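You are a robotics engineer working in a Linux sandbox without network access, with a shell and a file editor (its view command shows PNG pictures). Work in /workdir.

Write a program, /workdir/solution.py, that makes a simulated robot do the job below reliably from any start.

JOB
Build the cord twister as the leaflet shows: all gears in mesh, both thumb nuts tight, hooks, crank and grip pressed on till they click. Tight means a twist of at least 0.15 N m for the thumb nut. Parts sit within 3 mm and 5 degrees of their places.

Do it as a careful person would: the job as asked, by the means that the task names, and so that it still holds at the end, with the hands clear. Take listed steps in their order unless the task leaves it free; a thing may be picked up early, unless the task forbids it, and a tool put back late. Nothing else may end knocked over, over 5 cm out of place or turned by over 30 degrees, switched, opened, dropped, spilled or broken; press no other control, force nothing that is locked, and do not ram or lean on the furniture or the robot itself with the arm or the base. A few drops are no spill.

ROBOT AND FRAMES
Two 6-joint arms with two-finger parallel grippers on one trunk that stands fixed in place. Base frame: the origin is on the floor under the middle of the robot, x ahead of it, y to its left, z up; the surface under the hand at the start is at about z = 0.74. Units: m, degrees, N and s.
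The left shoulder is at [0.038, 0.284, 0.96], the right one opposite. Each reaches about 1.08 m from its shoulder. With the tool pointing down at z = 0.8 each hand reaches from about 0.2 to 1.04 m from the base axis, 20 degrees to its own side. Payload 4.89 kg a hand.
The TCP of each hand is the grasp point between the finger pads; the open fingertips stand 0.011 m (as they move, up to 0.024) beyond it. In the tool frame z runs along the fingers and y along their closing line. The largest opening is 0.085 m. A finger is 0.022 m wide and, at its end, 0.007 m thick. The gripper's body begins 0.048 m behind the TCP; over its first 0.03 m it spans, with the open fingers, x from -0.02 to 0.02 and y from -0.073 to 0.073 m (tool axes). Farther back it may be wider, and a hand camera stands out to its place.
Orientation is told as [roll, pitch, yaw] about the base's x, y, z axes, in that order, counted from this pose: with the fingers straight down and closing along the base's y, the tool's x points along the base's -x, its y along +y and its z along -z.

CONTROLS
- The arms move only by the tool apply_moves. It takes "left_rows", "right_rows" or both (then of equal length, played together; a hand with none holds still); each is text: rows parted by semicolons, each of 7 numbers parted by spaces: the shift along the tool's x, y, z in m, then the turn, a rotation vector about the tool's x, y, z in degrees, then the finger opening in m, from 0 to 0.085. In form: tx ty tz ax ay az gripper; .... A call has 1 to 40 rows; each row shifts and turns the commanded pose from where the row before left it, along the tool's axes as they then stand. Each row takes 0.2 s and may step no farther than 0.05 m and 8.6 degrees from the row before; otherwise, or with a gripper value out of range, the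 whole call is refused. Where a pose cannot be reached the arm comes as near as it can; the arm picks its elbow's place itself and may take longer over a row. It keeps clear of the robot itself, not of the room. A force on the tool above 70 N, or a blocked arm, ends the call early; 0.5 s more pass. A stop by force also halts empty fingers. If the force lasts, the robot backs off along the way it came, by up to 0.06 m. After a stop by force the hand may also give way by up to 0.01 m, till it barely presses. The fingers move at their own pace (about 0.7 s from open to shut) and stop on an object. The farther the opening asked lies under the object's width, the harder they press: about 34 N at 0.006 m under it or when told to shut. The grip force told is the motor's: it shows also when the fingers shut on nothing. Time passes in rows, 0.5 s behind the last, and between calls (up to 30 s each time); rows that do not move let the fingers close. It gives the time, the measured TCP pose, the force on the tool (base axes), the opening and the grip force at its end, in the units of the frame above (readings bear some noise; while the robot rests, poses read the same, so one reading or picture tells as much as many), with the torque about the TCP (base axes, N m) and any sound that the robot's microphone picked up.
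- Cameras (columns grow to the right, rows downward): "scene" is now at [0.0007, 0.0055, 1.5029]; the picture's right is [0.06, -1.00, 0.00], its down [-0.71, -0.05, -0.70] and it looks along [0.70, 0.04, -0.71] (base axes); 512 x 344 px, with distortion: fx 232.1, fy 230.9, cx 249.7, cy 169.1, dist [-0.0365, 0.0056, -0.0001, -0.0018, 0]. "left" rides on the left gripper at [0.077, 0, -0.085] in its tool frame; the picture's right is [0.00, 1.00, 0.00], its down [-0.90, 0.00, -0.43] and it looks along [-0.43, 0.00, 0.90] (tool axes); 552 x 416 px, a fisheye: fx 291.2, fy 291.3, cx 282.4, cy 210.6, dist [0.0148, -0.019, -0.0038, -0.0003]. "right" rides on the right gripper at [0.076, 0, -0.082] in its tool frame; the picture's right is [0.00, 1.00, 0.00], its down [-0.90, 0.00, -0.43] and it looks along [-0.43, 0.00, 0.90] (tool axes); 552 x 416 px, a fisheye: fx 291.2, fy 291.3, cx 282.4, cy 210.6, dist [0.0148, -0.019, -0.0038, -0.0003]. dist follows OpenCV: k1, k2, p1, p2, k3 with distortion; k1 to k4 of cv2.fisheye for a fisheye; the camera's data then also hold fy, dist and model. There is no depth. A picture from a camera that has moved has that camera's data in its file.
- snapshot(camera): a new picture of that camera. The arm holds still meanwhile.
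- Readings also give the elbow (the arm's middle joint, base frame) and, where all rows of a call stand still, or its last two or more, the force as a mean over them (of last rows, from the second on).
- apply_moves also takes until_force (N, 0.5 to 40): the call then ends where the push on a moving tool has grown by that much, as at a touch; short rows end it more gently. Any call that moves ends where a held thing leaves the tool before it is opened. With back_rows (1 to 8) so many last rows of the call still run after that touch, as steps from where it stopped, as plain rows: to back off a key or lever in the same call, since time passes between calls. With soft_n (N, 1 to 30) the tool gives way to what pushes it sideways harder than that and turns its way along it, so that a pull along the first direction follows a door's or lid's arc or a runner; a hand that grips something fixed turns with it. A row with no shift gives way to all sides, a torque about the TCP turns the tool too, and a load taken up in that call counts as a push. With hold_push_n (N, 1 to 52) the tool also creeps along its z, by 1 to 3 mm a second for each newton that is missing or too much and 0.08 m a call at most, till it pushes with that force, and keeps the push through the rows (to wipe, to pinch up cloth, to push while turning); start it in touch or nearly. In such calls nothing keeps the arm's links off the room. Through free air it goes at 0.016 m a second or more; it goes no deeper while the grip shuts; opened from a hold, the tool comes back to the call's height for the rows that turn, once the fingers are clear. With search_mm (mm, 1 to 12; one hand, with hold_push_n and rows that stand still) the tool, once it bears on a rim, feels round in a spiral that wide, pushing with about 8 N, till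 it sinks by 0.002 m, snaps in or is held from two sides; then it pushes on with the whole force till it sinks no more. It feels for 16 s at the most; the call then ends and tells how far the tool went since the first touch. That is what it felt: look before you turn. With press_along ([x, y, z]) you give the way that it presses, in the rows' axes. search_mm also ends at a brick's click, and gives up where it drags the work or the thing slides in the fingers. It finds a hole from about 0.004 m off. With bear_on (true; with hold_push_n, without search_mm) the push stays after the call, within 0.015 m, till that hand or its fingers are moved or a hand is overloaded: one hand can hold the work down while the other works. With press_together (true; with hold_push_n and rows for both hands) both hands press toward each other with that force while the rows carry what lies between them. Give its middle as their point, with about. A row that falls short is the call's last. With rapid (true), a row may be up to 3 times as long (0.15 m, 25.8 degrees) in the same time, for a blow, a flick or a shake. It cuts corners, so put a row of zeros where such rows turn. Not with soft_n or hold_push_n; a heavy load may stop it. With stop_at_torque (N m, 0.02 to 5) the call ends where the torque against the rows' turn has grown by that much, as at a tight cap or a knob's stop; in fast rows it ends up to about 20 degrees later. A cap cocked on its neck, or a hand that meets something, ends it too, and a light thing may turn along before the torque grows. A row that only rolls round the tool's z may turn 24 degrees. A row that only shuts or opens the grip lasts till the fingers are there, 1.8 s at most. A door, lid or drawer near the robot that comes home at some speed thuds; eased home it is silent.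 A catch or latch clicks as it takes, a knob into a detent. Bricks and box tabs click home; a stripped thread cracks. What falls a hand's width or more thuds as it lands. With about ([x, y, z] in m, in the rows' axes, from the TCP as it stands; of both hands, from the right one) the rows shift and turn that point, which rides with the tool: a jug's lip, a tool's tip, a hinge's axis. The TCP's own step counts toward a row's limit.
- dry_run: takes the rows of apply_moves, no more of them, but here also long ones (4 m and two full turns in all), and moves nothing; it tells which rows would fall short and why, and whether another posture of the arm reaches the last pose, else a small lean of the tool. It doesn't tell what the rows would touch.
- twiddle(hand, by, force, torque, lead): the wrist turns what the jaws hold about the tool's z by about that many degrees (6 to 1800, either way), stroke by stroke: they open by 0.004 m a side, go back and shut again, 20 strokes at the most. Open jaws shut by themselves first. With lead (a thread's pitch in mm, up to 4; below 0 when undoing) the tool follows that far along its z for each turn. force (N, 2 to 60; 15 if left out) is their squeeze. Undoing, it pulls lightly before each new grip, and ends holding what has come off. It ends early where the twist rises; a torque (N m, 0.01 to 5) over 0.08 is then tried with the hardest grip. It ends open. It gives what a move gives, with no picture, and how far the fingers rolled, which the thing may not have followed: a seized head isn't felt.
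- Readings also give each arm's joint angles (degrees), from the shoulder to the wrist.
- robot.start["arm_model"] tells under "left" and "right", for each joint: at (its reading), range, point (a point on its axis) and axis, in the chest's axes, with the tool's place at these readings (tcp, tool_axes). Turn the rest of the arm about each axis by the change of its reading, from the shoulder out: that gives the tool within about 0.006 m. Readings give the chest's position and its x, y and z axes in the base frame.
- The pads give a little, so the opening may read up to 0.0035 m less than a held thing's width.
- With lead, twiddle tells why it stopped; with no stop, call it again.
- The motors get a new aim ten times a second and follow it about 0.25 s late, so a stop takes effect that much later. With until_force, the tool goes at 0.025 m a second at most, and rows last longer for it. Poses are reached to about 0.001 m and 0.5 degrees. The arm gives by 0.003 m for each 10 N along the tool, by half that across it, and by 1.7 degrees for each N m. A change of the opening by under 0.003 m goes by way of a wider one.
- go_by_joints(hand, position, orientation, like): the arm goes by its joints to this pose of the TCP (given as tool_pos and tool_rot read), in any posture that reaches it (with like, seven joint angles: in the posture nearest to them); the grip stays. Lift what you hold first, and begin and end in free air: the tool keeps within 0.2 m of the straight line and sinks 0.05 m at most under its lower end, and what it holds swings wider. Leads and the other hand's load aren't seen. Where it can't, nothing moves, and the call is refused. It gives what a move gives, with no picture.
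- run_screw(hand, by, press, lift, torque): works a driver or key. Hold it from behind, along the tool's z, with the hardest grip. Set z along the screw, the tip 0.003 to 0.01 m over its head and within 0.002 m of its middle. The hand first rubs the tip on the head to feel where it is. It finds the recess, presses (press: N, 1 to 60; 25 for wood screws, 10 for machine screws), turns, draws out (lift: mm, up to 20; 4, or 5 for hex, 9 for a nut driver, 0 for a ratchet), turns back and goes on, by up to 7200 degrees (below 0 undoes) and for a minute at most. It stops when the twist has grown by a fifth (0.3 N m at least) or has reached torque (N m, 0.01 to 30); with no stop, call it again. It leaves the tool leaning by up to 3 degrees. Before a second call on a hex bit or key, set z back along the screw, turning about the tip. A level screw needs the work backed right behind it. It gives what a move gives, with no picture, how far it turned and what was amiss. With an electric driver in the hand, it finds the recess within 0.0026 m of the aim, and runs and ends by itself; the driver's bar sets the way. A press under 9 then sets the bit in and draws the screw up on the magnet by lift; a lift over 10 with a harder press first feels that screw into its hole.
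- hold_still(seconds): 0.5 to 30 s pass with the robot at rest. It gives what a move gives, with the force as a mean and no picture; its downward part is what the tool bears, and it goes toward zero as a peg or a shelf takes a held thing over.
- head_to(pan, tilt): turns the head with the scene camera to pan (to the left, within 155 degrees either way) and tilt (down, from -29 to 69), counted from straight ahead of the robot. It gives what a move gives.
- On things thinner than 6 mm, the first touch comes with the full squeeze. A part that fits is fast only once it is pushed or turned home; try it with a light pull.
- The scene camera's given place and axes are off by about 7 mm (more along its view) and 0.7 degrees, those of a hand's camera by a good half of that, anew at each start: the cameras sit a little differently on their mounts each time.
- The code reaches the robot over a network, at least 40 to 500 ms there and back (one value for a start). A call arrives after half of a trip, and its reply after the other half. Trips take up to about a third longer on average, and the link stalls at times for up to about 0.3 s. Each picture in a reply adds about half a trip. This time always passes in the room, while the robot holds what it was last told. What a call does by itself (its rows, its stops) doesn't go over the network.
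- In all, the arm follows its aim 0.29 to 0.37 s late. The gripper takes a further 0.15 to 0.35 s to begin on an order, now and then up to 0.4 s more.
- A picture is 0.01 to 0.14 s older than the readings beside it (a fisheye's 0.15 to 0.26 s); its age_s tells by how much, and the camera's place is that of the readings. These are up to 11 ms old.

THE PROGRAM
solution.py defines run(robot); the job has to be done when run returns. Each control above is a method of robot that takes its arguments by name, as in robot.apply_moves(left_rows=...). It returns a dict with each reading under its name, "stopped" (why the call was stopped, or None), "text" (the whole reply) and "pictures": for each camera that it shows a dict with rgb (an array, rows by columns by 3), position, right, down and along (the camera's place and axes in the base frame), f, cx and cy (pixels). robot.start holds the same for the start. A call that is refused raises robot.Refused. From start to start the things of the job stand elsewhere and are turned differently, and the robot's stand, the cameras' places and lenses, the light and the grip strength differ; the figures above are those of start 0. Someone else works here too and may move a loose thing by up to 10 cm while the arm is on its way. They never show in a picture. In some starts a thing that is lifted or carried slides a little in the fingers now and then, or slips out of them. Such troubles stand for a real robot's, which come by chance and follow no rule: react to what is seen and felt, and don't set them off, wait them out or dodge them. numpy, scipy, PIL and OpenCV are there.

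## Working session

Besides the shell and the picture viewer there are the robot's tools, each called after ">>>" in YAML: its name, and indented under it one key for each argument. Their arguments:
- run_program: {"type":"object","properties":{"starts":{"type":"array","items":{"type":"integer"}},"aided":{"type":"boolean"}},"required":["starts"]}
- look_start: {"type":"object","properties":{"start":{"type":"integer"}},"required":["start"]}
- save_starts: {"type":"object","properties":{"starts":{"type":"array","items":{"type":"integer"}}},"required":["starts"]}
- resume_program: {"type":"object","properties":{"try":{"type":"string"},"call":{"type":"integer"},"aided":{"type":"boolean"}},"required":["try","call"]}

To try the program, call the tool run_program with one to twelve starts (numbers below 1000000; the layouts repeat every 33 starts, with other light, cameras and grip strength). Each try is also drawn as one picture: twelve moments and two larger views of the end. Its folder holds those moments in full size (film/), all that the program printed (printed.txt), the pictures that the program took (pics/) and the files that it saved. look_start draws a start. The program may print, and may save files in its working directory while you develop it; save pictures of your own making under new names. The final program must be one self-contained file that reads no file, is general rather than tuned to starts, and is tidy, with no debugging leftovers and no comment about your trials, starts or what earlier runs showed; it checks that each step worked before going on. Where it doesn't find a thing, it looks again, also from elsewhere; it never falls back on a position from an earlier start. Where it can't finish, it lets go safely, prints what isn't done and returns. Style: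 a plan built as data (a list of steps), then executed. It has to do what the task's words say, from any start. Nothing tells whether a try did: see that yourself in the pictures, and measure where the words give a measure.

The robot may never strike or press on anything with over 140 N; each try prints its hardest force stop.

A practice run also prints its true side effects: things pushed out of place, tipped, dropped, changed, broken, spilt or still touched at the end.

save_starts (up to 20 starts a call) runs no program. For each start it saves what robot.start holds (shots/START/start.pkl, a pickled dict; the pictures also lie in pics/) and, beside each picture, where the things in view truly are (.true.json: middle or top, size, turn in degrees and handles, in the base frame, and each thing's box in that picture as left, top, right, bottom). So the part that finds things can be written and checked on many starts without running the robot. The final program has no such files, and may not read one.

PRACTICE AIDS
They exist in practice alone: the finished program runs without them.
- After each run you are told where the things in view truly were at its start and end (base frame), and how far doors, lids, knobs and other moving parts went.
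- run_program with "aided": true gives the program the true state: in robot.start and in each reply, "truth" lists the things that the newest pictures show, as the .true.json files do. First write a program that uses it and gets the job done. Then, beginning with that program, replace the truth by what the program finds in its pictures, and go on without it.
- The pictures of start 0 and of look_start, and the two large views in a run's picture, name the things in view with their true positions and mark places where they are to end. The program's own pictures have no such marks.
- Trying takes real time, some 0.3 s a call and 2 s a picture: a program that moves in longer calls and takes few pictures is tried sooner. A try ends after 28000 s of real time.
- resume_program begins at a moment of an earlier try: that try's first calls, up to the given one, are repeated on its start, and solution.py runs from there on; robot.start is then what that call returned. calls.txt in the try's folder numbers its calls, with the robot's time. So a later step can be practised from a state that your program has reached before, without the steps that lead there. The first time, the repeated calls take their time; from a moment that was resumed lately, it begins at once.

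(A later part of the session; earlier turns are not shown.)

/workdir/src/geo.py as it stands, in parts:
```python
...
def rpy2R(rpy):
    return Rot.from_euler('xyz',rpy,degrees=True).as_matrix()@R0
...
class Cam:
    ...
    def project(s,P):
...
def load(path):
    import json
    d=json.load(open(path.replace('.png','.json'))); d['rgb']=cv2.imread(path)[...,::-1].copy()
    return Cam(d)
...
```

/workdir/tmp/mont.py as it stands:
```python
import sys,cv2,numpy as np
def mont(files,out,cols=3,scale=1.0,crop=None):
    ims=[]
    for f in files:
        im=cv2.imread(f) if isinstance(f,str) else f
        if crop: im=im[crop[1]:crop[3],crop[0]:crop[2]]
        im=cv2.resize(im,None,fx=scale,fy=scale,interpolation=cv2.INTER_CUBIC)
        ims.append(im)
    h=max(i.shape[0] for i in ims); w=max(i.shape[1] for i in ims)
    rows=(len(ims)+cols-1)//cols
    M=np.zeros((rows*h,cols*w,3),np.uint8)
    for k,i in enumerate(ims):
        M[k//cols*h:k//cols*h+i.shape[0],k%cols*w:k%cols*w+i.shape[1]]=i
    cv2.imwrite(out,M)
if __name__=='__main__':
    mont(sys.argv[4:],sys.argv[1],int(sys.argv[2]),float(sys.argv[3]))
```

>>> run_program:
  starts: [0,1,3]

```text
start 0: the program ran to its end; ended at 46 s after 56 calls; force stops 0; side effects: none; picture: runs/007_start0/film.png
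truly, at the start (base frame, m): twister base middle [0.778, -0.05, 0.766], turned -90.0 degrees; idler gear middle [0.625, -0.071, 0.751], turned -89.0 degrees; large gear middle [0.764, 0.203, 0.755], turned -148.0 degrees; hook gear middle [0.679, 0.322, 0.755], turned -61.0 degrees; hook gear middle [0.651, 0.41, 0.755], turned 126.0 degrees; hook gear middle [0.642, 0.251, 0.755], turned 79.0 degrees; hook gear middle [0.76, 0.35, 0.755], turned -83.0 degrees; spacer middle [0.877, -0.082, 0.745], turned -123.0 degrees; spacer middle [0.824, -0.404, 0.745], turned 31.0 degrees; cross plate middle [0.912, 0.259, 0.76], turned -94.0 degrees; thumb nut middle [0.736, -0.347, 0.747], turned 175.0 degrees; thumb nut middle [0.796, -0.313, 0.747], turned -22.0 degrees; cord hook middle [0.745, 0.127, 0.759], turned 96.0 degrees; cord hook middle [0.642, -0.216, 0.759], turned -179.0 degrees; cord hook middle [0.77, -0.243, 0.759], turned 151.0 degrees; crank middle [0.917, -0.239, 0.75], turned -26.0 degrees
truly, at the end (base frame, m): twister base middle [0.778, -0.05, 0.766], turned -90.0 degrees; idler gear middle [0.625, -0.071, 0.751], turned -89.0 degrees; large gear middle [0.764, 0.203, 0.755], turned -148.0 degrees; hook gear middle [0.679, 0.322, 0.755], turned -61.0 degrees; hook gear middle [0.651, 0.41, 0.755], turned 126.0 degrees; hook gear middle [0.642, 0.251, 0.755], turned 79.0 degrees; hook gear middle [0.76, 0.35, 0.755], turned -83.0 degrees; spacer middle [0.877, -0.082, 0.745], turned -123.0 degrees; spacer middle [0.824, -0.404, 0.745], turned 31.0 degrees; cross plate middle [0.912, 0.259, 0.76], turned -94.0 degrees; thumb nut middle [0.736, -0.347, 0.747], turned 175.0 degrees; thumb nut middle [0.796, -0.313, 0.747], turned -22.0 degrees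; cord hook middle [0.745, 0.127, 0.759], turned 96.0 degrees; cord hook middle [0.642, -0.216, 0.759], turned -179.0 degrees; cord hook middle [0.77, -0.243, 0.759], turned 151.0 degrees; crank middle [0.917, -0.239, 0.75], turned -26.0 degrees
13.1 [0.762, -0.2002, 0.8305] [0.0, 0.0, 0.0] [6.9, 42.5, 0.0, 78.4, 120.9, 90.0, 6.9] [ 0.6869 -0.2     0.9129] 27.2
y+.5 14.5 [0.7619, -0.199, 0.8304] [0.0, 0.0, 0.0] [7.0, 42.5, 0.0, 78.3, 120.8, 90.0, 7.0] [ 0.6868 -0.1988  0.9126] 30.1
y+.5 15.9 [0.7619, -0.1991, 0.8304] [0.0, 0.0, 0.0] [7.0, 42.5, 0.0, 78.4, 120.8, 90.0, 7.0] [ 0.6868 -0.1989  0.9126] 32.9
y+.5 17.3 [0.7627, -0.1981, 0.8292] [0.0, 0.0, 0.0] [7.1, 42.7, 0.0, 78.1, 120.8, 90.0, 7.1] [ 0.6876 -0.1976  0.9116] 36.0
y+.5 18.7 [0.762, -0.197, 0.8301] [0.0, 0.0, 0.0] [7.1, 42.6, 0.0, 78.2, 120.8, 90.0, 7.1] [ 0.687  -0.1967  0.9125] 38.8
rz.2 20.1 [0.7629, -0.1977, 0.8301] [0.0, 0.0, 0.0] [7.1, 42.7, 0.0, 78.1, 120.7, 90.0, 7.1] [ 0.6877 -0.1973  0.9126] 41.6
rz.2 21.6 [0.7619, -0.1977, 0.8303] [0.0, 0.0, -0.5] [7.1, 42.5, 0.0, 78.3, 120.8, 90.0, 7.6] [ 0.6867 -0.1969  0.9126] 44.4
rz.2 23.0 [0.7619, -0.1977, 0.8303] [0.0, 0.0, -0.5] [7.1, 42.5, 0.0, 78.3, 120.8, 90.0, 7.6] [ 0.6868 -0.197   0.9125] 47.4
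back+forth 24.6 [0.7617, -0.1973, 0.8305] [0.0, 0.0, -0.5] [7.1, 42.5, 0.0, 78.3, 120.8, 90.0, 7.6] [ 0.6866 -0.1966  0.9127] 50.4
back+forth 26.2 [0.7614, -0.1979, 0.8304] [0.0, 0.0, -0.5] [7.1, 42.5, 0.0, 78.4, 120.9, 90.0, 7.6] [ 0.6863 -0.1971  0.9127] 53.6
back+forth 27.8 [0.7622, -0.1972, 0.8305] [0.0, 0.0, -0.5] [7.1, 42.6, 0.0, 78.2, 120.8, 90.0, 7.6] [ 0.6871 -0.1965  0.9127] 56.8
back+forth 29.4 [0.7612, -0.1979, 0.8298] [0.0, 0.0, -0.5] [7.1, 42.5, 0.0, 78.5, 121.0, 90.0, 7.6] [ 0.6861 -0.1969  0.9121] 60.2
uf 30.8 [0.7613, -0.1988, 0.8276] [0.0, 0.0, -0.5] [7.0, 42.6, 0.0, 78.6, 121.2, 90.0, 7.5] [ 0.6862 -0.1978  0.9101] 63.2
uf 32.2 [0.7612, -0.1979, 0.8256] [0.0, 0.0, -0.5] [7.1, 42.8, 0.0, 78.6, 121.4, 90.0, 7.6] [ 0.6858 -0.1968  0.908 ] 66.3
uf 33.6 [0.7613, -0.1978, 0.8235] [0.0, 0.0, -0.5] [7.1, 42.9, 0.0, 78.7, 121.6, 90.0, 7.6] [ 0.686  -0.1968  0.9059] 69.4
uf 35.0 [0.761, -0.1977, 0.8219] [0.0, 0.0, -0.5] [7.1, 43.0, 0.0, 78.8, 121.8, 90.0, 7.6] [ 0.686  -0.1966  0.9043] 72.7
tiny 37.6 [0.7611, -0.1977, 0.8219] [0.0, 0.0, -0.5] [7.1, 43.0, 0.0, 78.8, 121.8, 90.0, 7.6] [ 0.686  -0.1966  0.9043] 76.5
tiny 40.2 [0.7611, -0.1978, 0.8219] [0.0, 0.0, -0.5] [7.1, 43.0, 0.0, 78.8, 121.8, 90.0, 7.6] [ 0.686  -0.1966  0.9043] 80.9
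tiny 42.8 [0.7611, -0.1978, 0.8219] [0.0, 0.0, -0.5] [7.1, 43.0, 0.0, 78.8, 121.8, 90.0, 7.6] [ 0.686  -0.1966  0.9043] 84.8
tiny 45.4 [0.7611, -0.1977, 0.8219] [0.0, 0.0, -0.5] [7.1, 43.0, 0.0, 78.8, 121.8, 90.0, 7.6] [ 0.686  -0.1966  0.9043] 89.2

start 1: the program ran to its end; ended at 42 s after 56 calls; force stops 0; side effects: none; picture: runs/007_start1/film.png
truly, at the start (base frame, m): twister base middle [0.769, -0.046, 0.766], turned 5.0 degrees; idler gear middle [0.765, 0.189, 0.751], turned 47.0 degrees; large gear middle [0.738, 0.097, 0.755], turned -135.0 degrees; hook gear middle [0.669, 0.186, 0.755], turned -24.0 degrees; hook gear middle [0.657, 0.298, 0.755], turned -96.0 degrees; hook gear middle [0.775, 0.296, 0.755], turned -164.0 degrees; hook gear middle [0.67, 0.394, 0.755], turned -103.0 degrees; spacer middle [0.913, -0.167, 0.745], turned 46.0 degrees; spacer middle [0.962, -0.243, 0.745], turned 38.0 degrees; cross plate middle [0.893, 0.226, 0.76], turned -97.0 degrees; thumb nut middle [0.631, -0.51, 0.747], turned 98.0 degrees; thumb nut middle [0.629, -0.37, 0.747], turned 81.0 degrees; cord hook middle [0.813, -0.371, 0.759], turned 27.0 degrees; cord hook middle [0.674, -0.411, 0.759], turned 46.0 degrees; cord hook middle [0.907, -0.334, 0.759], turned 122.0 degrees; cord hook middle [0.749, -0.457, 0.759], turned -174.0 degrees
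truly, at the end (base frame, m): twister base middle [0.769, -0.046, 0.766], turned 5.0 degrees; idler gear middle [0.765, 0.189, 0.751], turned 47.0 degrees; large gear middle [0.738, 0.097, 0.755], turned -135.0 degrees; hook gear middle [0.669, 0.186, 0.755], turned -24.0 degrees; hook gear middle [0.657, 0.298, 0.755], turned -96.0 degrees; hook gear middle [0.775, 0.296, 0.755], turned -164.0 degrees; hook gear middle [0.67, 0.394, 0.755], turned -103.0 degrees; spacer middle [0.913, -0.167, 0.745], turned 46.0 degrees; spacer middle [0.962, -0.243, 0.745], turned 38.0 degrees; cross plate middle [0.893, 0.226, 0.76], turned -97.0 degrees; thumb nut middle [0.631, -0.51, 0.747], turned 98.0 degrees; thumb nut middle [0.629, -0.37, 0.747], turned 81.0 degrees; cord hook middle [0.813, -0.371, 0.759], turned 27.0 degrees; cord hook middle [0.674, -0.411, 0.759], turned 46.0 degrees; cord hook middle [0.907, -0.334, 0.759], turned 122.0 degrees; cord hook middle [0.749, -0.457, 0.759], turned -174.0 degrees
09, -0.1998, 0.8295] [0.0, -0.1, 0.0] [6.9, 42.4, 0.0, 78.8, 121.2, 90.0, 6.9] [ 0.6832 -0.1996  0.914 ] 28.3
y+.5 14.9 [0.7609, -0.1998, 0.8295] [0.0, -0.1, 0.0] [6.9, 42.4, 0.0, 78.8, 121.2, 90.0, 6.9] [ 0.6832 -0.1996  0.914 ] 31.2
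y+.5 16.1 [0.7607, -0.1986, 0.8302] [0.0, 0.0, 0.0] [7.0, 42.3, 0.0, 78.6, 121.0, 90.0, 7.0] [ 0.6834 -0.1989  0.9151] 34.1
y+.5 17.3 [0.7607, -0.1986, 0.8302] [0.0, 0.0, 0.0] [7.0, 42.3, 0.0, 78.6, 121.0, 90.0, 7.0] [ 0.6834 -0.1989  0.9151] 37.3
y+.5 18.5 [0.7609, -0.1978, 0.8303] [0.0, 0.0, 0.0] [7.1, 42.4, 0.0, 78.5, 121.0, 90.0, 7.1] [ 0.6836 -0.198   0.9152] 40.2
rz.2 19.7 [0.7609, -0.1978, 0.8303] [0.0, -0.1, 0.0] [7.1, 42.4, 0.0, 78.6, 121.0, 90.0, 7.1] [ 0.6836 -0.198   0.9152] 42.9
rz.2 20.9 [0.762, -0.1979, 0.8306] [0.0, 0.0, -0.5] [7.1, 42.5, 0.0, 78.3, 120.9, 90.0, 7.6] [ 0.6843 -0.1972  0.9153] 45.9
rz.2 22.1 [0.762, -0.1979, 0.8306] [0.0, -0.1, -0.5] [7.1, 42.5, 0.0, 78.3, 120.9, 90.0, 7.6] [ 0.6843 -0.1972  0.9153] 48.7
back+forth 23.5 [0.7616, -0.1981, 0.8296] [0.1, -0.1, -0.5] [7.0, 42.5, 0.0, 78.4, 121.0, 90.0, 7.5] [ 0.6843 -0.1972  0.9144] 52.2
back+forth 24.9 [0.7615, -0.1971, 0.8309] [0.0, 0.0, -0.5] [7.1, 42.5, 0.0, 78.3, 120.9, 90.0, 7.6] [ 0.684  -0.1963  0.9158] 55.2
back+forth 26.3 [0.7617, -0.1983, 0.8309] [0.1, -0.1, -0.5] [7.0, 42.4, 0.0, 78.4, 120.9, 90.0, 7.5] [ 0.6842 -0.1974  0.9159] 58.4
back+forth 27.7 [0.7618, -0.1974, 0.8298] [0.0, -0.1, -0.5] [7.1, 42.5, 0.0, 78.4, 121.0, 90.0, 7.6] [ 0.6842 -0.1967  0.9149] 61.5
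uf 28.9 [0.7615, -0.1971, 0.829] [0.0, 0.0, -0.5] [7.1, 42.6, 0.0, 78.4, 121.1, 90.0, 7.6] [ 0.684  -0.1965  0.9138] 64.6
uf 30.1 [0.7618, -0.1975, 0.8269] [0.0, 0.0, -0.5] [7.1, 42.8, 0.0, 78.5, 121.3, 90.0, 7.6] [ 0.6843 -0.1969  0.9116] 67.5
uf 31.3 [0.7608, -0.1972, 0.8247] [0.0, -0.1, -0.5] [7.1, 42.8, 0.0, 78.8, 121.6, 90.0, 7.6] [ 0.6833 -0.1964  0.9095] 70.5
uf 32.5 [0.7617, -0.1972, 0.8215] [0.0, 0.0, -0.5] [7.1, 43.1, 0.0, 78.7, 121.8, 90.0, 7.6] [ 0.6842 -0.1967  0.9063] 73.5
tiny 34.9 [0.7618, -0.1973, 0.8217] [0.0, 0.0, -0.5] [7.1, 43.1, 0.0, 78.7, 121.9, 90.0, 7.6] [ 0.6842 -0.1967  0.9065] 77.7
tiny 37.2 [0.7618, -0.1973, 0.8217] [0.0, 0.0, -0.5] [7.1, 43.1, 0.0, 78.7, 121.9, 90.0, 7.6] [ 0.6842 -0.1967  0.9064] 81.6
tiny 39.7 [0.7618, -0.1973, 0.8217] [0.0, 0.0, -0.5] [7.1, 43.1, 0.0, 78.7, 121.9, 90.0, 7.6] [ 0.6842 -0.1967  0.9064] 85.4
tiny 42.0 [0.7618, -0.1973, 0.8217] [0.0, 0.0, -0.5] [7.1, 43.1, 0.0, 78.7, 121.9, 90.0, 7.6] [ 0.6842 -0.1967  0.9064] 89.5

start 3: the program ran to its end; ended at 39 s after 56 calls; force stops 0; side effects: none; picture: runs/007_start3/film.png
truly, at the start (base frame, m): twister base middle [0.831, -0.107, 0.766], turned -7.0 degrees; idler gear middle [0.64, 0.126, 0.751], turned -79.0 degrees; large gear middle [0.63, -0.088, 0.755], turned -97.0 degrees; hook gear middle [0.686, 0.356, 0.755], turned -63.0 degrees; hook gear middle [0.685, 0.263, 0.755], turned 82.0 degrees; hook gear middle [0.731, 0.025, 0.755], turned -24.0 degrees; hook gear middle [0.76, 0.183, 0.755], turned -167.0 degrees; spacer middle [0.933, -0.445, 0.745], turned -77.0 degrees; spacer middle [0.922, -0.401, 0.745], turned 66.0 degrees; cross plate middle [0.932, 0.138, 0.76], turned -91.0 degrees; thumb nut middle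 [0.627, -0.599, 0.747], turned 27.0 degrees; thumb nut middle [0.844, -0.403, 0.747], turned 41.0 degrees; cord hook middle [0.713, -0.362, 0.759], turned 75.0 degrees; cord hook middle [0.816, -0.525, 0.759], turned -93.0 degrees; cord hook middle [0.921, -0.29, 0.759], turned -50.0 degrees; cord hook middle [0.664, -0.352, 0.759], turned -160.0 degrees
truly, at the end (base frame, m): twister base middle [0.831, -0.107, 0.766], turned -7.0 degrees; idler gear middle [0.64, 0.126, 0.751], turned -79.0 degrees; large gear middle [0.63, -0.088, 0.755], turned -97.0 degrees; hook gear middle [0.686, 0.356, 0.755], turned -63.0 degrees; hook gear middle [0.685, 0.263, 0.755], turned 82.0 degrees; hook gear middle [0.731, 0.025, 0.755], turned -24.0 degrees; hook gear middle [0.76, 0.183, 0.755], turned -167.0 degrees; spacer middle [0.933, -0.445, 0.745], turned -77.0 degrees; spacer middle [0.922, -0.401, 0.745], turned 66.0 degrees; cross plate middle [0.932, 0.138, 0.76], turned -91.0 degrees; thumb nut middle [0.627, -0.599, 0.747], turned 27.0 degrees; thumb nut middle [0.844, -0.403, 0.747], turned 41.0 degrees; cord hook middle [0.713, -0.362, 0.759], turned 75.0 degrees; cord hook middle [0.816, -0.525, 0.759], turned -93.0 degrees; cord hook middle [0.921, -0.29, 0.759], turned -50.0 degrees; cord hook middle [0.664, -0.352, 0.759], turned -160.0 degrees
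 [0.7618, -0.1993, 0.8298] [0.0, 0.0, 0.0] [7.0, 42.5, 0.0, 78.5, 121.0, 90.0, 6.9] [ 0.6849 -0.1988  0.9146] 27.2
y+.5 12.7 [0.7618, -0.1993, 0.8298] [0.0, 0.0, 0.0] [7.0, 42.5, 0.0, 78.5, 121.0, 90.0, 7.0] [ 0.6849 -0.1988  0.9146] 30.0
y+.5 13.8 [0.7616, -0.1982, 0.8296] [0.0, 0.0, 0.0] [7.0, 42.5, 0.0, 78.4, 120.9, 90.0, 7.0] [ 0.6849 -0.1979  0.9144] 32.9
y+.5 15.0 [0.7617, -0.1982, 0.8296] [0.0, 0.0, 0.0] [7.0, 42.5, 0.0, 78.4, 120.9, 90.0, 7.0] [ 0.6849 -0.1979  0.9145] 35.8
y+.5 16.1 [0.7609, -0.1972, 0.8296] [0.0, 0.0, 0.0] [7.1, 42.5, 0.0, 78.5, 121.0, 90.0, 7.1] [ 0.6841 -0.1969  0.9146] 38.5
rz.2 17.2 [0.7618, -0.1985, 0.8295] [0.0, 0.0, 0.0] [7.0, 42.5, 0.0, 78.4, 120.9, 90.0, 7.0] [ 0.685  -0.198   0.9146] 41.7
rz.2 18.4 [0.7617, -0.1975, 0.8297] [0.0, 0.0, -0.5] [7.1, 42.6, 0.0, 78.3, 120.9, 90.0, 7.6] [ 0.685  -0.1962  0.9147] 44.5
rz.2 19.5 [0.7608, -0.1973, 0.8299] [0.0, 0.0, -0.5] [7.1, 42.5, 0.0, 78.5, 121.0, 90.0, 7.6] [ 0.6841 -0.1961  0.9145] 47.4
back+forth 20.9 [0.7617, -0.1977, 0.8297] [0.0, 0.0, -0.5] [7.1, 42.6, 0.0, 78.3, 120.9, 90.0, 7.6] [ 0.6849 -0.1965  0.9147] 50.3
back+forth 22.2 [0.7604, -0.197, 0.8301] [0.0, 0.0, -0.5] [7.2, 42.4, 0.0, 78.5, 121.0, 90.0, 7.6] [ 0.6837 -0.1957  0.9147] 53.3
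back+forth 23.6 [0.7596, -0.1979, 0.8312] [0.0, 0.0, -0.5] [7.1, 42.2, 0.0, 78.8, 121.0, 90.0, 7.6] [ 0.6828 -0.1968  0.9159] 56.3
back+forth 24.9 [0.7606, -0.1973, 0.8299] [0.0, 0.0, -0.5] [7.1, 42.4, 0.0, 78.6, 121.0, 90.0, 7.6] [ 0.6839 -0.1963  0.9148] 59.3
uf 26.1 [0.7618, -0.1974, 0.8275] [0.0, 0.0, -0.5] [7.1, 42.7, 0.0, 78.4, 121.1, 90.0, 7.6] [ 0.685  -0.1963  0.9124] 62.2
uf 27.2 [0.7616, -0.1972, 0.8254] [0.0, 0.0, -0.5] [7.1, 42.9, 0.0, 78.5, 121.3, 90.0, 7.6] [ 0.6848 -0.1962  0.9104] 65.1
uf 28.4 [0.7616, -0.1985, 0.8224] [0.0, 0.0, -0.5] [7.0, 43.0, 0.0, 78.7, 121.7, 90.0, 7.5] [ 0.685  -0.1973  0.9073] 68.5
uf 29.5 [0.7614, -0.1983, 0.8212] [0.0, 0.0, -0.5] [7.0, 43.1, 0.0, 78.7, 121.8, 90.0, 7.5] [ 0.6848 -0.1972  0.9063] 71.4
tiny 31.9 [0.7614, -0.1983, 0.8213] [0.0, 0.0, -0.5] [7.0, 43.1, 0.0, 78.7, 121.8, 90.0, 7.5] [ 0.6848 -0.1972  0.9063] 74.9
tiny 34.2 [0.7614, -0.1983, 0.8213] [0.0, 0.0, -0.5] [7.0, 43.1, 0.0, 78.7, 121.8, 90.0, 7.5] [ 0.6848 -0.1972  0.9064] 78.9
tiny 36.6 [0.7614, -0.1983, 0.8213] [0.0, 0.0, -0.5] [7.0, 43.1, 0.0, 78.7, 121.8, 90.0, 7.5] [ 0.6848 -0.1972  0.9064] 82.8
tiny 38.9 [0.7614, -0.1983, 0.8213] [0.0, 0.0, -0.5] [7.0, 43.1, 0.0, 78.7, 121.8, 90.0, 7.5] [ 0.6848 -0.1972  0.9063] 86.4
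```

```bash
cd /workdir; ls runs; for r in 007_start0 008_start1; do cut -c1-200 runs/$r/printed.txt; done
```

```text
002_start1
003_start0
004_start0
005_start0
006_start0
007_start0
007_start1
007_start3
go 1.8 [0.7619, -0.1983, 0.8291] [-0.1, 0.1, 0.0] [7.1, 42.7, 0.0, 78.2, 120.7, 90.0, 7.0] [ 0.6868 -0.1979  0.9112] 3.3
x+.2 3.2 [0.7621, -0.1992, 0.8295] [0.0, 0.0, 0.0] [7.0, 42.6, 0.0, 78.4, 120.9, 90.0, 7.0] [ 0.6868 -0.1986  0.9117] 6.2
x+.2 4.6 [0.7621, -0.1992, 0.8295] [0.0, 0.0, 0.0] [7.0, 42.6, 0.0, 78.4, 120.9, 90.0, 7.0] [ 0.6868 -0.1986  0.9117] 9.1
x+.2 6.0 [0.7621, -0.1992, 0.8295] [0.0, 0.0, 0.0] [7.0, 42.6, 0.0, 78.4, 121.0, 90.0, 7.0] [ 0.6868 -0.1986  0.9117] 12.4
x+.2 7.4 [0.7621, -0.1992, 0.8295] [0.0, 0.0, 0.0] [7.0, 42.6, 0.0, 78.4, 120.9, 90.0, 7.0] [ 0.6868 -0.1986  0.9117] 15.2
x+.2 8.8 [0.7621, -0.1992, 0.8295] [0.0, 0.0, 0.0] [7.0, 42.6, 0.0, 78.4, 120.9, 90.0, 7.0] [ 0.6868 -0.1986  0.9117] 18.1
x+.2 10.2 [0.7618, -0.2001, 0.8294] [0.0, 0.0, 0.0] [6.9, 42.5, 0.0, 78.4, 121.0, 90.0, 6.9] [ 0.687  -0.1999  0.9117] 21.2
x+.2 11.7 [0.7618, -0.2001, 0.8294] [0.0, 0.0, 0.0] [6.9, 42.5, 0.0, 78.4, 121.0, 90.0, 6.9] [ 0.6869 -0.1999  0.9117] 24.3
x+.2 13.1 [0.762, -0.2002, 0.8305] [0.0, 0.0, 0.0] [6.9, 42.5, 0.0, 78.4, 120.9, 90.0, 6.9] [ 0.6869 -0.2     0.9129] 27.2
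y+.5 14.5 [0.7619, -0.199, 0.8304] [0.0, 0.0, 0.0] [7.0, 42.5, 0.0, 78.3, 120.8, 90.0, 7.0] [ 0.6868 -0.1988  0.9126] 30.1
y+.5 15.9 [0.7619, -0.1991, 0.8304] [0.0, 0.0, 0.0] [7.0, 42.5, 0.0, 78.4, 120.8, 90.0, 7.0] [ 0.6868 -0.1989  0.9126] 32.9
y+.5 17.3 [0.7627, -0.1981, 0.8292] [0.0, 0.0, 0.0] [7.1, 42.7, 0.0, 78.1, 120.8, 90.0, 7.1] [ 0.6876 -0.1976  0.9116] 36.0
y+.5 18.7 [0.762, -0.197, 0.8301] [0.0, 0.0, 0.0] [7.1, 42.6, 0.0, 78.2, 120.8, 90.0, 7.1] [ 0.687  -0.1967  0.9125] 38.8
rz.2 20.1 [0.7629, -0.1977, 0.8301] [0.0, 0.0, 0.0] [7.1, 42.7, 0.0, 78.1, 120.7, 90.0, 7.1] [ 0.6877 -0.1973  0.9126] 41.6
rz.2 21.6 [0.7619, -0.1977, 0.8303] [0.0, 0.0, -0.5] [7.1, 42.5, 0.0, 78.3, 120.8, 90.0, 7.6] [ 0.6867 -0.1969  0.9126] 44.4
rz.2 23.0 [0.7619, -0.1977, 0.8303] [0.0, 0.0, -0.5] [7.1, 42.5, 0.0, 78.3, 120.8, 90.0, 7.6] [ 0.6868 -0.197   0.9125] 47.4
back+forth 24.6 [0.7617, -0.1973, 0.8305] [0.0, 0.0, -0.5] [7.1, 42.5, 0.0, 78.3, 120.8, 90.0, 7.6] [ 0.6866 -0.1966  0.9127] 50.4
back+forth 26.2 [0.7614, -0.1979, 0.8304] [0.0, 0.0, -0.5] [7.1, 42.5, 0.0, 78.4, 120.9, 90.0, 7.6] [ 0.6863 -0.1971  0.9127] 53.6
back+forth 27.8 [0.7622, -0.1972, 0.8305] [0.0, 0.0, -0.5] [7.1, 42.6, 0.0, 78.2, 120.8, 90.0, 7.6] [ 0.6871 -0.1965  0.9127] 56.8
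back+forth 29.4 [0.7612, -0.1979, 0.8298] [0.0, 0.0, -0.5] [7.1, 42.5, 0.0, 78.5, 121.0, 90.0, 7.6] [ 0.6861 -0.1969  0.9121] 60.2
uf 30.8 [0.7613, -0.1988, 0.8276] [0.0, 0.0, -0.5] [7.0, 42.6, 0.0, 78.6, 121.2, 90.0, 7.5] [ 0.6862 -0.1978  0.9101] 63.2
uf 32.2 [0.7612, -0.1979, 0.8256] [0.0, 0.0, -0.5] [7.1, 42.8, 0.0, 78.6, 121.4, 90.0, 7.6] [ 0.6858 -0.1968  0.908 ] 66.3
uf 33.6 [0.7613, -0.1978, 0.8235] [0.0, 0.0, -0.5] [7.1, 42.9, 0.0, 78.7, 121.6, 90.0, 7.6] [ 0.686  -0.1968  0.9059] 69.4
uf 35.0 [0.761, -0.1977, 0.8219] [0.0, 0.0, -0.5] [7.1, 43.0, 0.0, 78.8, 121.8, 90.0, 7.6] [ 0.686  -0.1966  0.9043] 72.7
tiny 37.6 [0.7611, -0.1977, 0.8219] [0.0, 0.0, -0.5] [7.1, 43.0, 0.0, 78.8, 121.8, 90.0, 7.6] [ 0.686  -0.1966  0.9043] 76.5
tiny 40.2 [0.7611, -0.1978, 0.8219] [0.0, 0.0, -0.5] [7.1, 43.0, 0.0, 78.8, 121.8, 90.0, 7.6] [ 0.686  -0.1966  0.9043] 80.9
tiny 42.8 [0.7611, -0.1978, 0.8219] [0.0, 0.0, -0.5] [7.1, 43.0, 0.0, 78.8, 121.8, 90.0, 7.6] [ 0.686  -0.1966  0.9043] 84.8
tiny 45.4 [0.7611, -0.1977, 0.8219] [0.0, 0.0, -0.5] [7.1, 43.0, 0.0, 78.8, 121.8, 90.0, 7.6] [ 0.686  -0.1966  0.9043] 89.2cut: runs/008_start1/printed.txt: No such file or directory
```

```bash
cd /workdir; python3 - <<'E'
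import sys,pickle; sys.path.insert(0,'src')
from geo import *
for run in ['007_start0','007_start3']:
    log=pickle.load(open(f'runs/{run}/log.pkl','rb'))
    xs=np.arange(0.70,0.78,0.0004); ys=np.arange(-0.21,-0.1,0.0004)
    if run.endswith('3'): xs=np.arange(0.68,0.76,0.0004); ys=np.arange(-0.2,-0.1,0.0004)
    P=np.stack(list(np.meshgrid(xs,ys,indexing='ij'))+[np.full((len(xs),len(ys)),0.762)],-1)
    ref=None; out=[]; offs=[]
    c0=Cam(log[0][2]); r0=log[0][1]; Rt=rpy2R(r0['right_tool_rot'])
    for n,r,c in log:
        c=Cam(c); uv=c.project(P).astype(np.float32)
        im=cv2.remap(c.rgb,uv[...,0],uv[...,1],cv2.INTER_CUBIC).astype(np.float32); g=cv2.GaussianBlur(im[...,0]-im[...,2],(0,0),1.5)
        if ref is None: ref=g
        M=np.eye(2,3,dtype=np.float32)
        _,M=cv2.findTransformECC(ref,g,M,cv2.MOTION_TRANSLATION)
        out.append([M[1,2]*0.4,M[0,2]*0.4])
        Rt=rpy2R(r['right_tool_rot']); offs.append([*(Rt.T@(c.o-r['right_tool_pos'])*1000),*Rot.from_matrix(Rt.T@c.R@(rpy2R(r0['right_tool_rot']).T@c0.R).T).as_rotvec(degrees=True)])
    print(np.round(np.array(out).T,2)); print(np.std(offs,0).round(3),np.mean(offs,0).round(2))
E
```

```text
[[-0.    0.19  0.22  0.19  0.21  0.23  0.32  0.24  0.26  0.17  0.14  0.07
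   0.35  0.23  0.31  0.37  0.35  0.27  0.3   0.18  0.17 -0.19 -0.02  0.02
  -0.   -0.01 -0.   -0.  ]
 [-0.    0.12  0.02  0.04  0.03  0.02 -0.34 -0.36 -0.41 -0.17 -0.25  0.09
   0.13  0.25 -0.08 -0.15 -0.17 -0.13 -0.15  0.2  -0.02  0.06  0.01  0.19
   0.22  0.22  0.22  0.2 ]]
[0.13  0.183 0.118 0.012 0.008 0.014] [ 7.514e+01  3.500e-01 -8.230e+01  5.000e-02  0.000e+00 -2.000e-02]
[[-0.   -0.14 -0.23 -0.24 -0.19 -0.4  -0.06 -0.1  -0.07 -0.05 -0.15 -0.17
  -0.06 -0.09 -0.19 -0.06 -0.14 -0.3  -0.31 -0.03 -0.02 -0.26  0.09 -0.06
  -0.06 -0.07 -0.07 -0.07]
 [-0.   -0.76 -0.76 -0.76 -0.78 -0.8  -0.58 -0.52 -0.37 -0.43 -0.54 -0.44
  -0.61 -0.52 -0.42 -0.4  -0.24 -0.17 -0.37 -0.29 -0.46 -0.4  -1.09 -0.44
  -0.46 -0.42 -0.43 -0.46]]
[0.113 0.109 0.16  0.018 0.015 0.009] [ 7.675e+01  4.500e-01 -8.489e+01  8.000e-02  6.000e-02  2.000e-02]
```

```bash
cd /workdir; python3 - <<'E'
import sys,glob; sys.path.insert(0,'/workdir/tmp')
from mont import *
d='/workdir/runs/005_start0/'
a=cv2.imread(d+'baseA_0_-35.png')[::-1,::-1]
b=cv2.imread(d+'baseA_0_0.png')[::-1,::-1]
c=cv2.imread(d+'baseA_0_25.png')[::-1,::-1]
ims=[a[185:385,260:460],a[185:385,130:330],b[165:365,230:430],c[100:300,230:430]]
mont(ims,'/workdir/tmp/m.png',4,2.4)
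mont([cv2.imread(f'/workdir/shots/{i}/pics/000_{"left" if i%2 else "right"}.png')[::-1,::-1][100:] for i in range(1,13)],'/workdir/tmp/m2.png',4,0.85)
E
```

```text
(no output)
```

View /workdir/tmp/m.png

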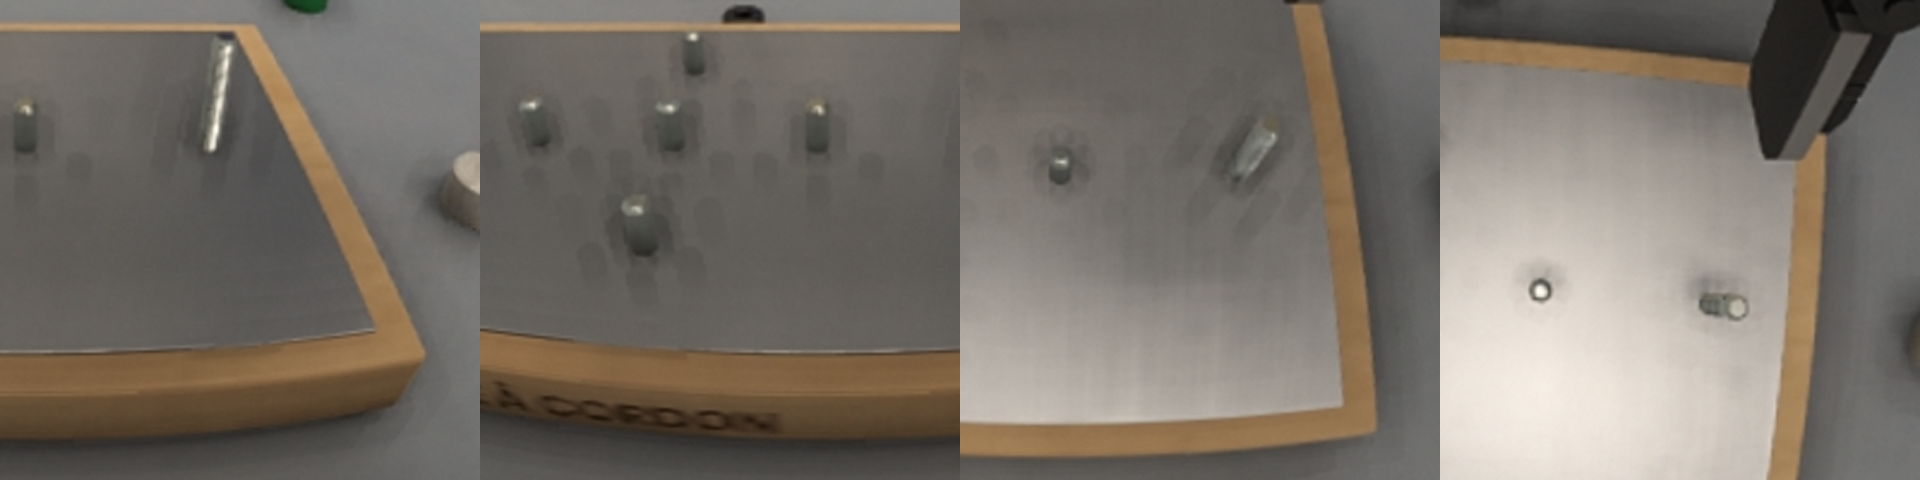

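View /workdir/tmp/m2.png

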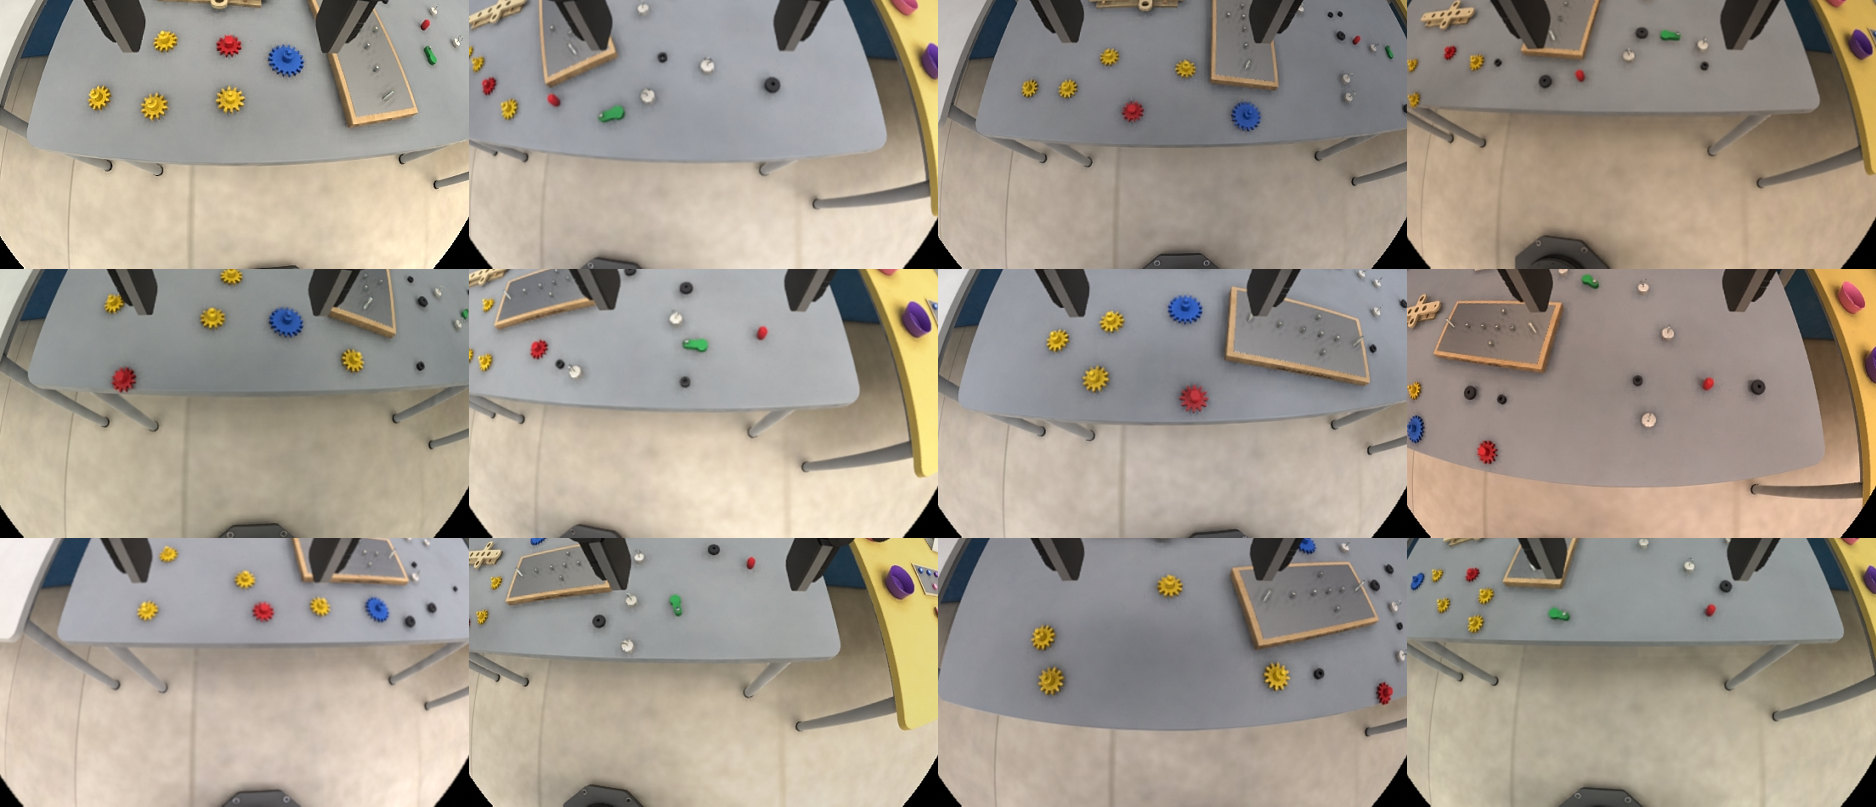

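```bash
cd /workdir; cat > tmp/cal1.py <<'E'
import sys,glob,copy; sys.path.insert(0,'/workdir/src'); sys.path.insert(0,'/workdir/tmp')
from geo import *
from scipy.optimize import least_squares
def corr(c,d,intr=(0,0,0)):
    k=copy.copy(c); k.o=c.o+c.R@d[:3]; k.R=c.R@Rot.from_rotvec(d[3:6]).as_matrix(); k.f=c.f*(1+intr[0]); k.fy=c.fy*(1+intr[0]); k.cx=c.cx+intr[1]; k.cy=c.cy+intr[2]; return k
def edges(feat,uv,n,reach):
    s=np.arange(-reach-1,reach+1.01,0.25); p=(uv[:,None]+n[:,None]*s[None,:,None]).astype(np.float32)
    pr=cv2.remap(feat,p[...,0],p[...,1],cv2.INTER_CUBIC,borderMode=cv2.BORDER_REPLICATE)
    g=pr[:,:-6]-pr[:,6:]; ss=s[3:-3]
    i=np.clip(np.argmax(g*np.exp(-0.5*(ss/reach)**2),1),1,len(ss)-2); r=np.arange(len(i))
    for _ in range(3): i=np.clip(i+(g[r,i+1]>g[r,i])-(g[r,i-1]>g[r,i])*1,1,len(ss)-2)
    a,b,c=g[r,i-1],g[r,i],g[r,i+1]
    return ss[i]+0.25*np.clip(0.5*(a-c)/np.minimum(a-2*b+c,-1e-6),-1,1),b
def rect(a,b,z,step=0.003):
    P=[];N=[]
    for s in (-1,1):
        t=np.linspace(-0.96,0.96,85); P+=[np.c_[t*a,np.full(85,s*b),np.full(85,z)]]; N+=[np.tile([0,s,0],(85,1))]
        t=np.linspace(-0.92,0.92,40); P+=[np.c_[np.full(40,s*a),t*b,np.full(40,z)]]; N+=[np.tile([s,0,0],(40,1))]
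    return np.vstack(P),np.vstack(N).astype(float)
def model(x):
    a,b,zi,A,B,zo=x
    P,N=rect(a,b,zi); Q,M=rect(A,B,zo)
    return np.vstack([P,Q]),np.vstack([-N,M]),np.r_[np.zeros(len(P)),np.ones(len(Q))]>0
if __name__=='__main__':
    C=[load(f) for f in sorted(glob.glob('runs/005_start0/base*.png'))]
    F=[c.rgb[...,0].astype(np.float32)-c.rgb[...,2] for c in C]
    for free_intr in (0,1):
        x=np.r_[np.zeros(6),0.778,-0.05,np.radians(-90),0.132,0.062,0.762,0.14,0.07,0.762,0,0,0]
        def world(x):
            P,N,o=model(x[9:15]); R=Rot.from_euler('z',x[8]).as_matrix(); return P@R.T+[x[6],x[7],0],N@R.T,o
        for reach in (6,4,3,2,2):
            P,N,o=world(x); obs=[]
            for c,f in zip(C,F):
                k=corr(c,x[:6],x[15:]); uv=k.project(P); t=k.project(P+np.cross(N,[0,0,1])*1e-4)-uv; n=np.c_[t[:,1],-t[:,0]]; n/=np.linalg.norm(n,axis=1)[:,None]
                n*=np.sign(((k.project(P+N*1e-4)-uv)*n).sum(1))[:,None]
                ok=(uv[:,0]>5)&(uv[:,0]<546)&(uv[:,1]>5)&(uv[:,1]<410)&~(o&(((k.o-P)*N).sum(1)>-0.005))
                d,g=edges(f,uv,n,reach); ok&=g>12
                lum=cv2.erode(c.rgb.max(2),np.ones((9,9),np.uint8)); ii=np.clip(uv.astype(int),0,[551,415]); ok&=lum[ii[:,1],ii[:,0]]>55
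                obs.append((ok,(uv+n*d[:,None])[ok],n[ok]))
            def res(x,sep=False):
                P,N,o=world(x); r=[((corr(c,x[:6],x[15:]).project(P[ok])-q)*n).sum(1) for c,(ok,q,n) in zip(C,obs)]
                return r if sep else np.r_[np.concatenate(r),x[15:]*(0.01 if free_intr else 1e4)]
            x=least_squares(res,x,loss='cauchy',f_scale=0.3,x_scale=np.r_[np.full(15,1e-3),1e-3,.3,.3]).x
        print(np.round(x[:3]*1e3,2),np.round(np.degrees(x[3:6]),3),x[6:8].round(5),np.degrees(x[8]).round(3),(x[9:15]*1e3).round(2),x[15:].round(4))
        print([(len(r),float(np.median(abs(r)).round(2))) for r in res(x,True)])
        if not free_intr: np.save('tmp/x_right0.npy',x)
E
python3 tmp/cal1.py
```

```text
[ -0.18   2.65 -12.68] [-0.134  0.093 -0.077] [ 0.77848 -0.04962] -90.004 [130.15  62.06 761.76 139.59  69.7  760.53] [ 0. -0.  0.]
[(373, 0.2), (458, 0.56), (411, 0.18), (395, 0.2), (391, 0.19), (462, 0.2), (440, 0.18), (307, 0.18), (396, 0.19), (500, 0.21), (476, 0.18), (391, 0.2)]
[ -0.18   2.85 -13.21] [-0.303  0.043 -0.081] [ 0.77847 -0.04961] -90.004 [130.25  62.13 761.74 139.72  69.8  760.46] [ 0.0013 -0.2618  1.0454]
[(373, 0.19), (459, 0.54), (411, 0.19), (395, 0.21), (391, 0.22), (462, 0.2), (440, 0.17), (306, 0.18), (394, 0.2), (500, 0.21), (476, 0.18), (392, 0.19)]
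```

```bash
cd /workdir; python3 - <<'E'
import sys,pickle; sys.path.insert(0,'src'); sys.path.insert(0,'tmp')
from geo import *; from mont import *
ims=[]
for s in range(20):
    d=pickle.load(open(f'shots/{s}/start.pkl','rb')); o=[]
    for h in ('left','right'):
        c=Cam(d['pictures'][h]); R=rpy2R(d[h+'_tool_rot']); M=R.T@c.R
        o.append(str(np.round(R.T@(c.o-d[h+'_tool_pos'])*1e3,1))+str(np.round(M[:,2],3))+f' {c.f} {c.cx} {c.cy}')
        if s<8:
            im=np.ascontiguousarray(c.rgb[...,::-1][220:340,140:440]); im=cv2.resize(im,None,fx=1.5,fy=1.5)
            for sx in (-1,1):
                for sy in (-1,1):
                    u=(c.project(d[h+'_tool_pos']+R@np.array([sx*0.011,sy*0.0425,0.011]))-[140,220])*1.5
                    cv2.circle(im,tuple(int(round(v)) for v in u),2,(0,0,255),-1)
            ims.append(im)
    print(s,*o,d['left_tool_pos'],d['right_tool_pos'])
mont(ims,'tmp/m.png',4,1)
E
```

```text
0 [ 77.4   0.6 -84.8][-0.43   0.001  0.903] 291.2 282.4 210.6 [ 75.3   0.3 -82.7][-0.43   0.001  0.903] 291.2 282.4 210.6 [0.6496, 0.1876, 1.0104] [0.6846, -0.2515, 1.0163]
1 [ 76.5  -0.9 -84.9][-0.43  -0.     0.903] 291.2 282.4 210.6 [ 77.4   0.1 -85. ][-0.429  0.001  0.903] 291.2 282.4 210.6 [0.5991, 0.1874, 0.9931] [0.553, -0.3781, 1.0605]
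2 [ 77.5  -0.7 -84.6][-0.43  -0.001  0.903] 291.2 282.4 210.6 [ 77.3   0.5 -84.6][-0.43  -0.001  0.903] 291.2 282.4 210.6 [0.6562, 0.1936, 1.041] [0.597, -0.3505, 1.0093]
3 [ 77.5  -0.1 -84.7][-0.43  -0.001  0.903] 291.2 282.4 210.6 [ 77.    0.5 -84.6][-0.43  -0.001  0.903] 291.2 282.4 210.6 [0.557, 0.0616, 1.0917] [0.6093, -0.4438, 1.0019]
4 [ 76.9  -0.7 -84.3][-0.431 -0.     0.903] 291.2 282.4 210.6 [ 77.2   0.2 -84.9][-0.43  -0.     0.903] 291.2 282.4 210.6 [0.5413, 0.1461, 1.0756] [0.4953, -0.3368, 1.0775]
5 [ 76.6   0.9 -83.7][-0.431 -0.001  0.902] 291.2 282.4 210.6 [ 76.1  -0.4 -84.9][-0.432 -0.001  0.902] 291.2 282.4 210.6 [0.5502, 0.1078, 0.9901] [0.57, -0.4861, 0.9853]
6 [ 76.5  -0.5 -84.7][-0.431  0.     0.902] 291.2 282.4 210.6 [ 77.1  -0.  -84.9][-0.432  0.001  0.902] 291.2 282.4 210.6 [0.5917, 0.2138, 1.0105] [0.6141, -0.4566, 1.0291]
7 [ 76.9   0.8 -84.5][-0.429  0.002  0.903] 291.2 282.4 210.6 [ 76.3   0.1 -84.8][-0.429  0.002  0.903] 291.2 282.4 210.6 [0.5931, 0.199, 0.9951] [0.5702, -0.2365, 1.0692]
8 [ 77.6   0.7 -84.6][-0.428  0.     0.904] 291.2 282.4 210.6 [ 76.3   0.2 -84.6][-0.428  0.001  0.904] 291.2 282.4 210.6 [0.5229, 0.2021, 1.089] [0.6822, -0.3504, 1.0439]
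9 [ 77.6   0.5 -84.8][-0.43   0.     0.903] 291.2 282.4 210.6 [ 76.3   0.6 -84.9][-0.43   0.001  0.903] 291.2 282.4 210.6 [0.5455, 0.1289, 1.0527] [0.5305, -0.3614, 1.01]
10 [ 76.3  -0.5 -84.9][-0.43  -0.001  0.903] 291.2 282.4 210.6 [ 77.2  -0.2 -84.7][-0.429 -0.001  0.903] 291.2 282.4 210.6 [0.637, 0.1288, 0.9957] [0.5732, -0.4191, 1.061]
11 [ 77.3   0.8 -84.8][-0.432 -0.001  0.902] 291.2 282.4 210.6 [ 76.2   0.  -84.9][-0.432 -0.     0.902] 291.2 282.4 210.6 [0.6434, 0.066, 0.9874] [0.4795, -0.4849, 1.0422]
12 [ 77.5  -0.5 -84.6][-0.43  -0.     0.903] 291.2 282.4 210.6 [ 76.7   0.6 -85.1][-0.43   0.     0.903] 291.2 282.4 210.6 [0.5772, 0.2586, 1.0521] [0.5387, -0.1539, 1.0632]
13 [ 76.5  -0.7 -84.8][-0.43  -0.     0.903] 291.2 282.4 210.6 [ 77.1  -0.4 -85. ][-0.429 -0.     0.903] 291.2 282.4 210.6 [0.6577, 0.2197, 0.9825] [0.6729, -0.3654, 1.019]
14 [ 77.7  -0.7 -84.3][-0.431  0.001  0.902] 291.2 282.4 210.6 [ 77.4   0.6 -84.9][-0.431  0.001  0.902] 291.2 282.4 210.6 [0.5304, 0.1814, 1.0872] [0.6531, -0.4385, 0.9881]
15 [ 76.3   0.7 -84.6][-0.429 -0.001  0.904] 291.2 282.4 210.6 [ 76.5  -0.3 -84.6][-0.428 -0.001  0.904] 291.2 282.4 210.6 [0.6149, 0.0751, 1.0019] [0.6037, -0.4151, 0.9961]
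16 [ 76.   -0.4 -84.7][-0.43   0.001  0.903] 291.2 282.4 210.6 [ 77.1  -0.6 -84.9][-0.43   0.001  0.903] 291.2 282.4 210.6 [0.696, 0.2715, 0.9883] [0.5179, -0.2144, 1.0672]
17 [ 77.1  -1.  -84.7][-0.43  -0.     0.903] 291.2 282.4 210.6 [ 77.6   0.2 -84.7][-0.43   0.     0.903] 291.2 282.4 210.6 [0.5774, 0.16, 1.0391] [0.5716, -0.3625, 1.0426]
18 [ 77.1   0.7 -84.6][-0.43  -0.001  0.903] 291.2 282.4 210.6 [ 76.4  -0.1 -84.6][-0.431 -0.     0.902] 291.2 282.4 210.6 [0.526, 0.1941, 1.0184] [0.5362, -0.1632, 1.0522]
19 [ 77.8  -0.3 -84.9][-0.432  0.     0.902] 291.2 282.4 210.6 [ 76.8   0.6 -84.8][-0.432  0.     0.902] 291.2 282.4 210.6 [0.5905, 0.1487, 1.0377] [0.5055, -0.3165, 1.0237]
```

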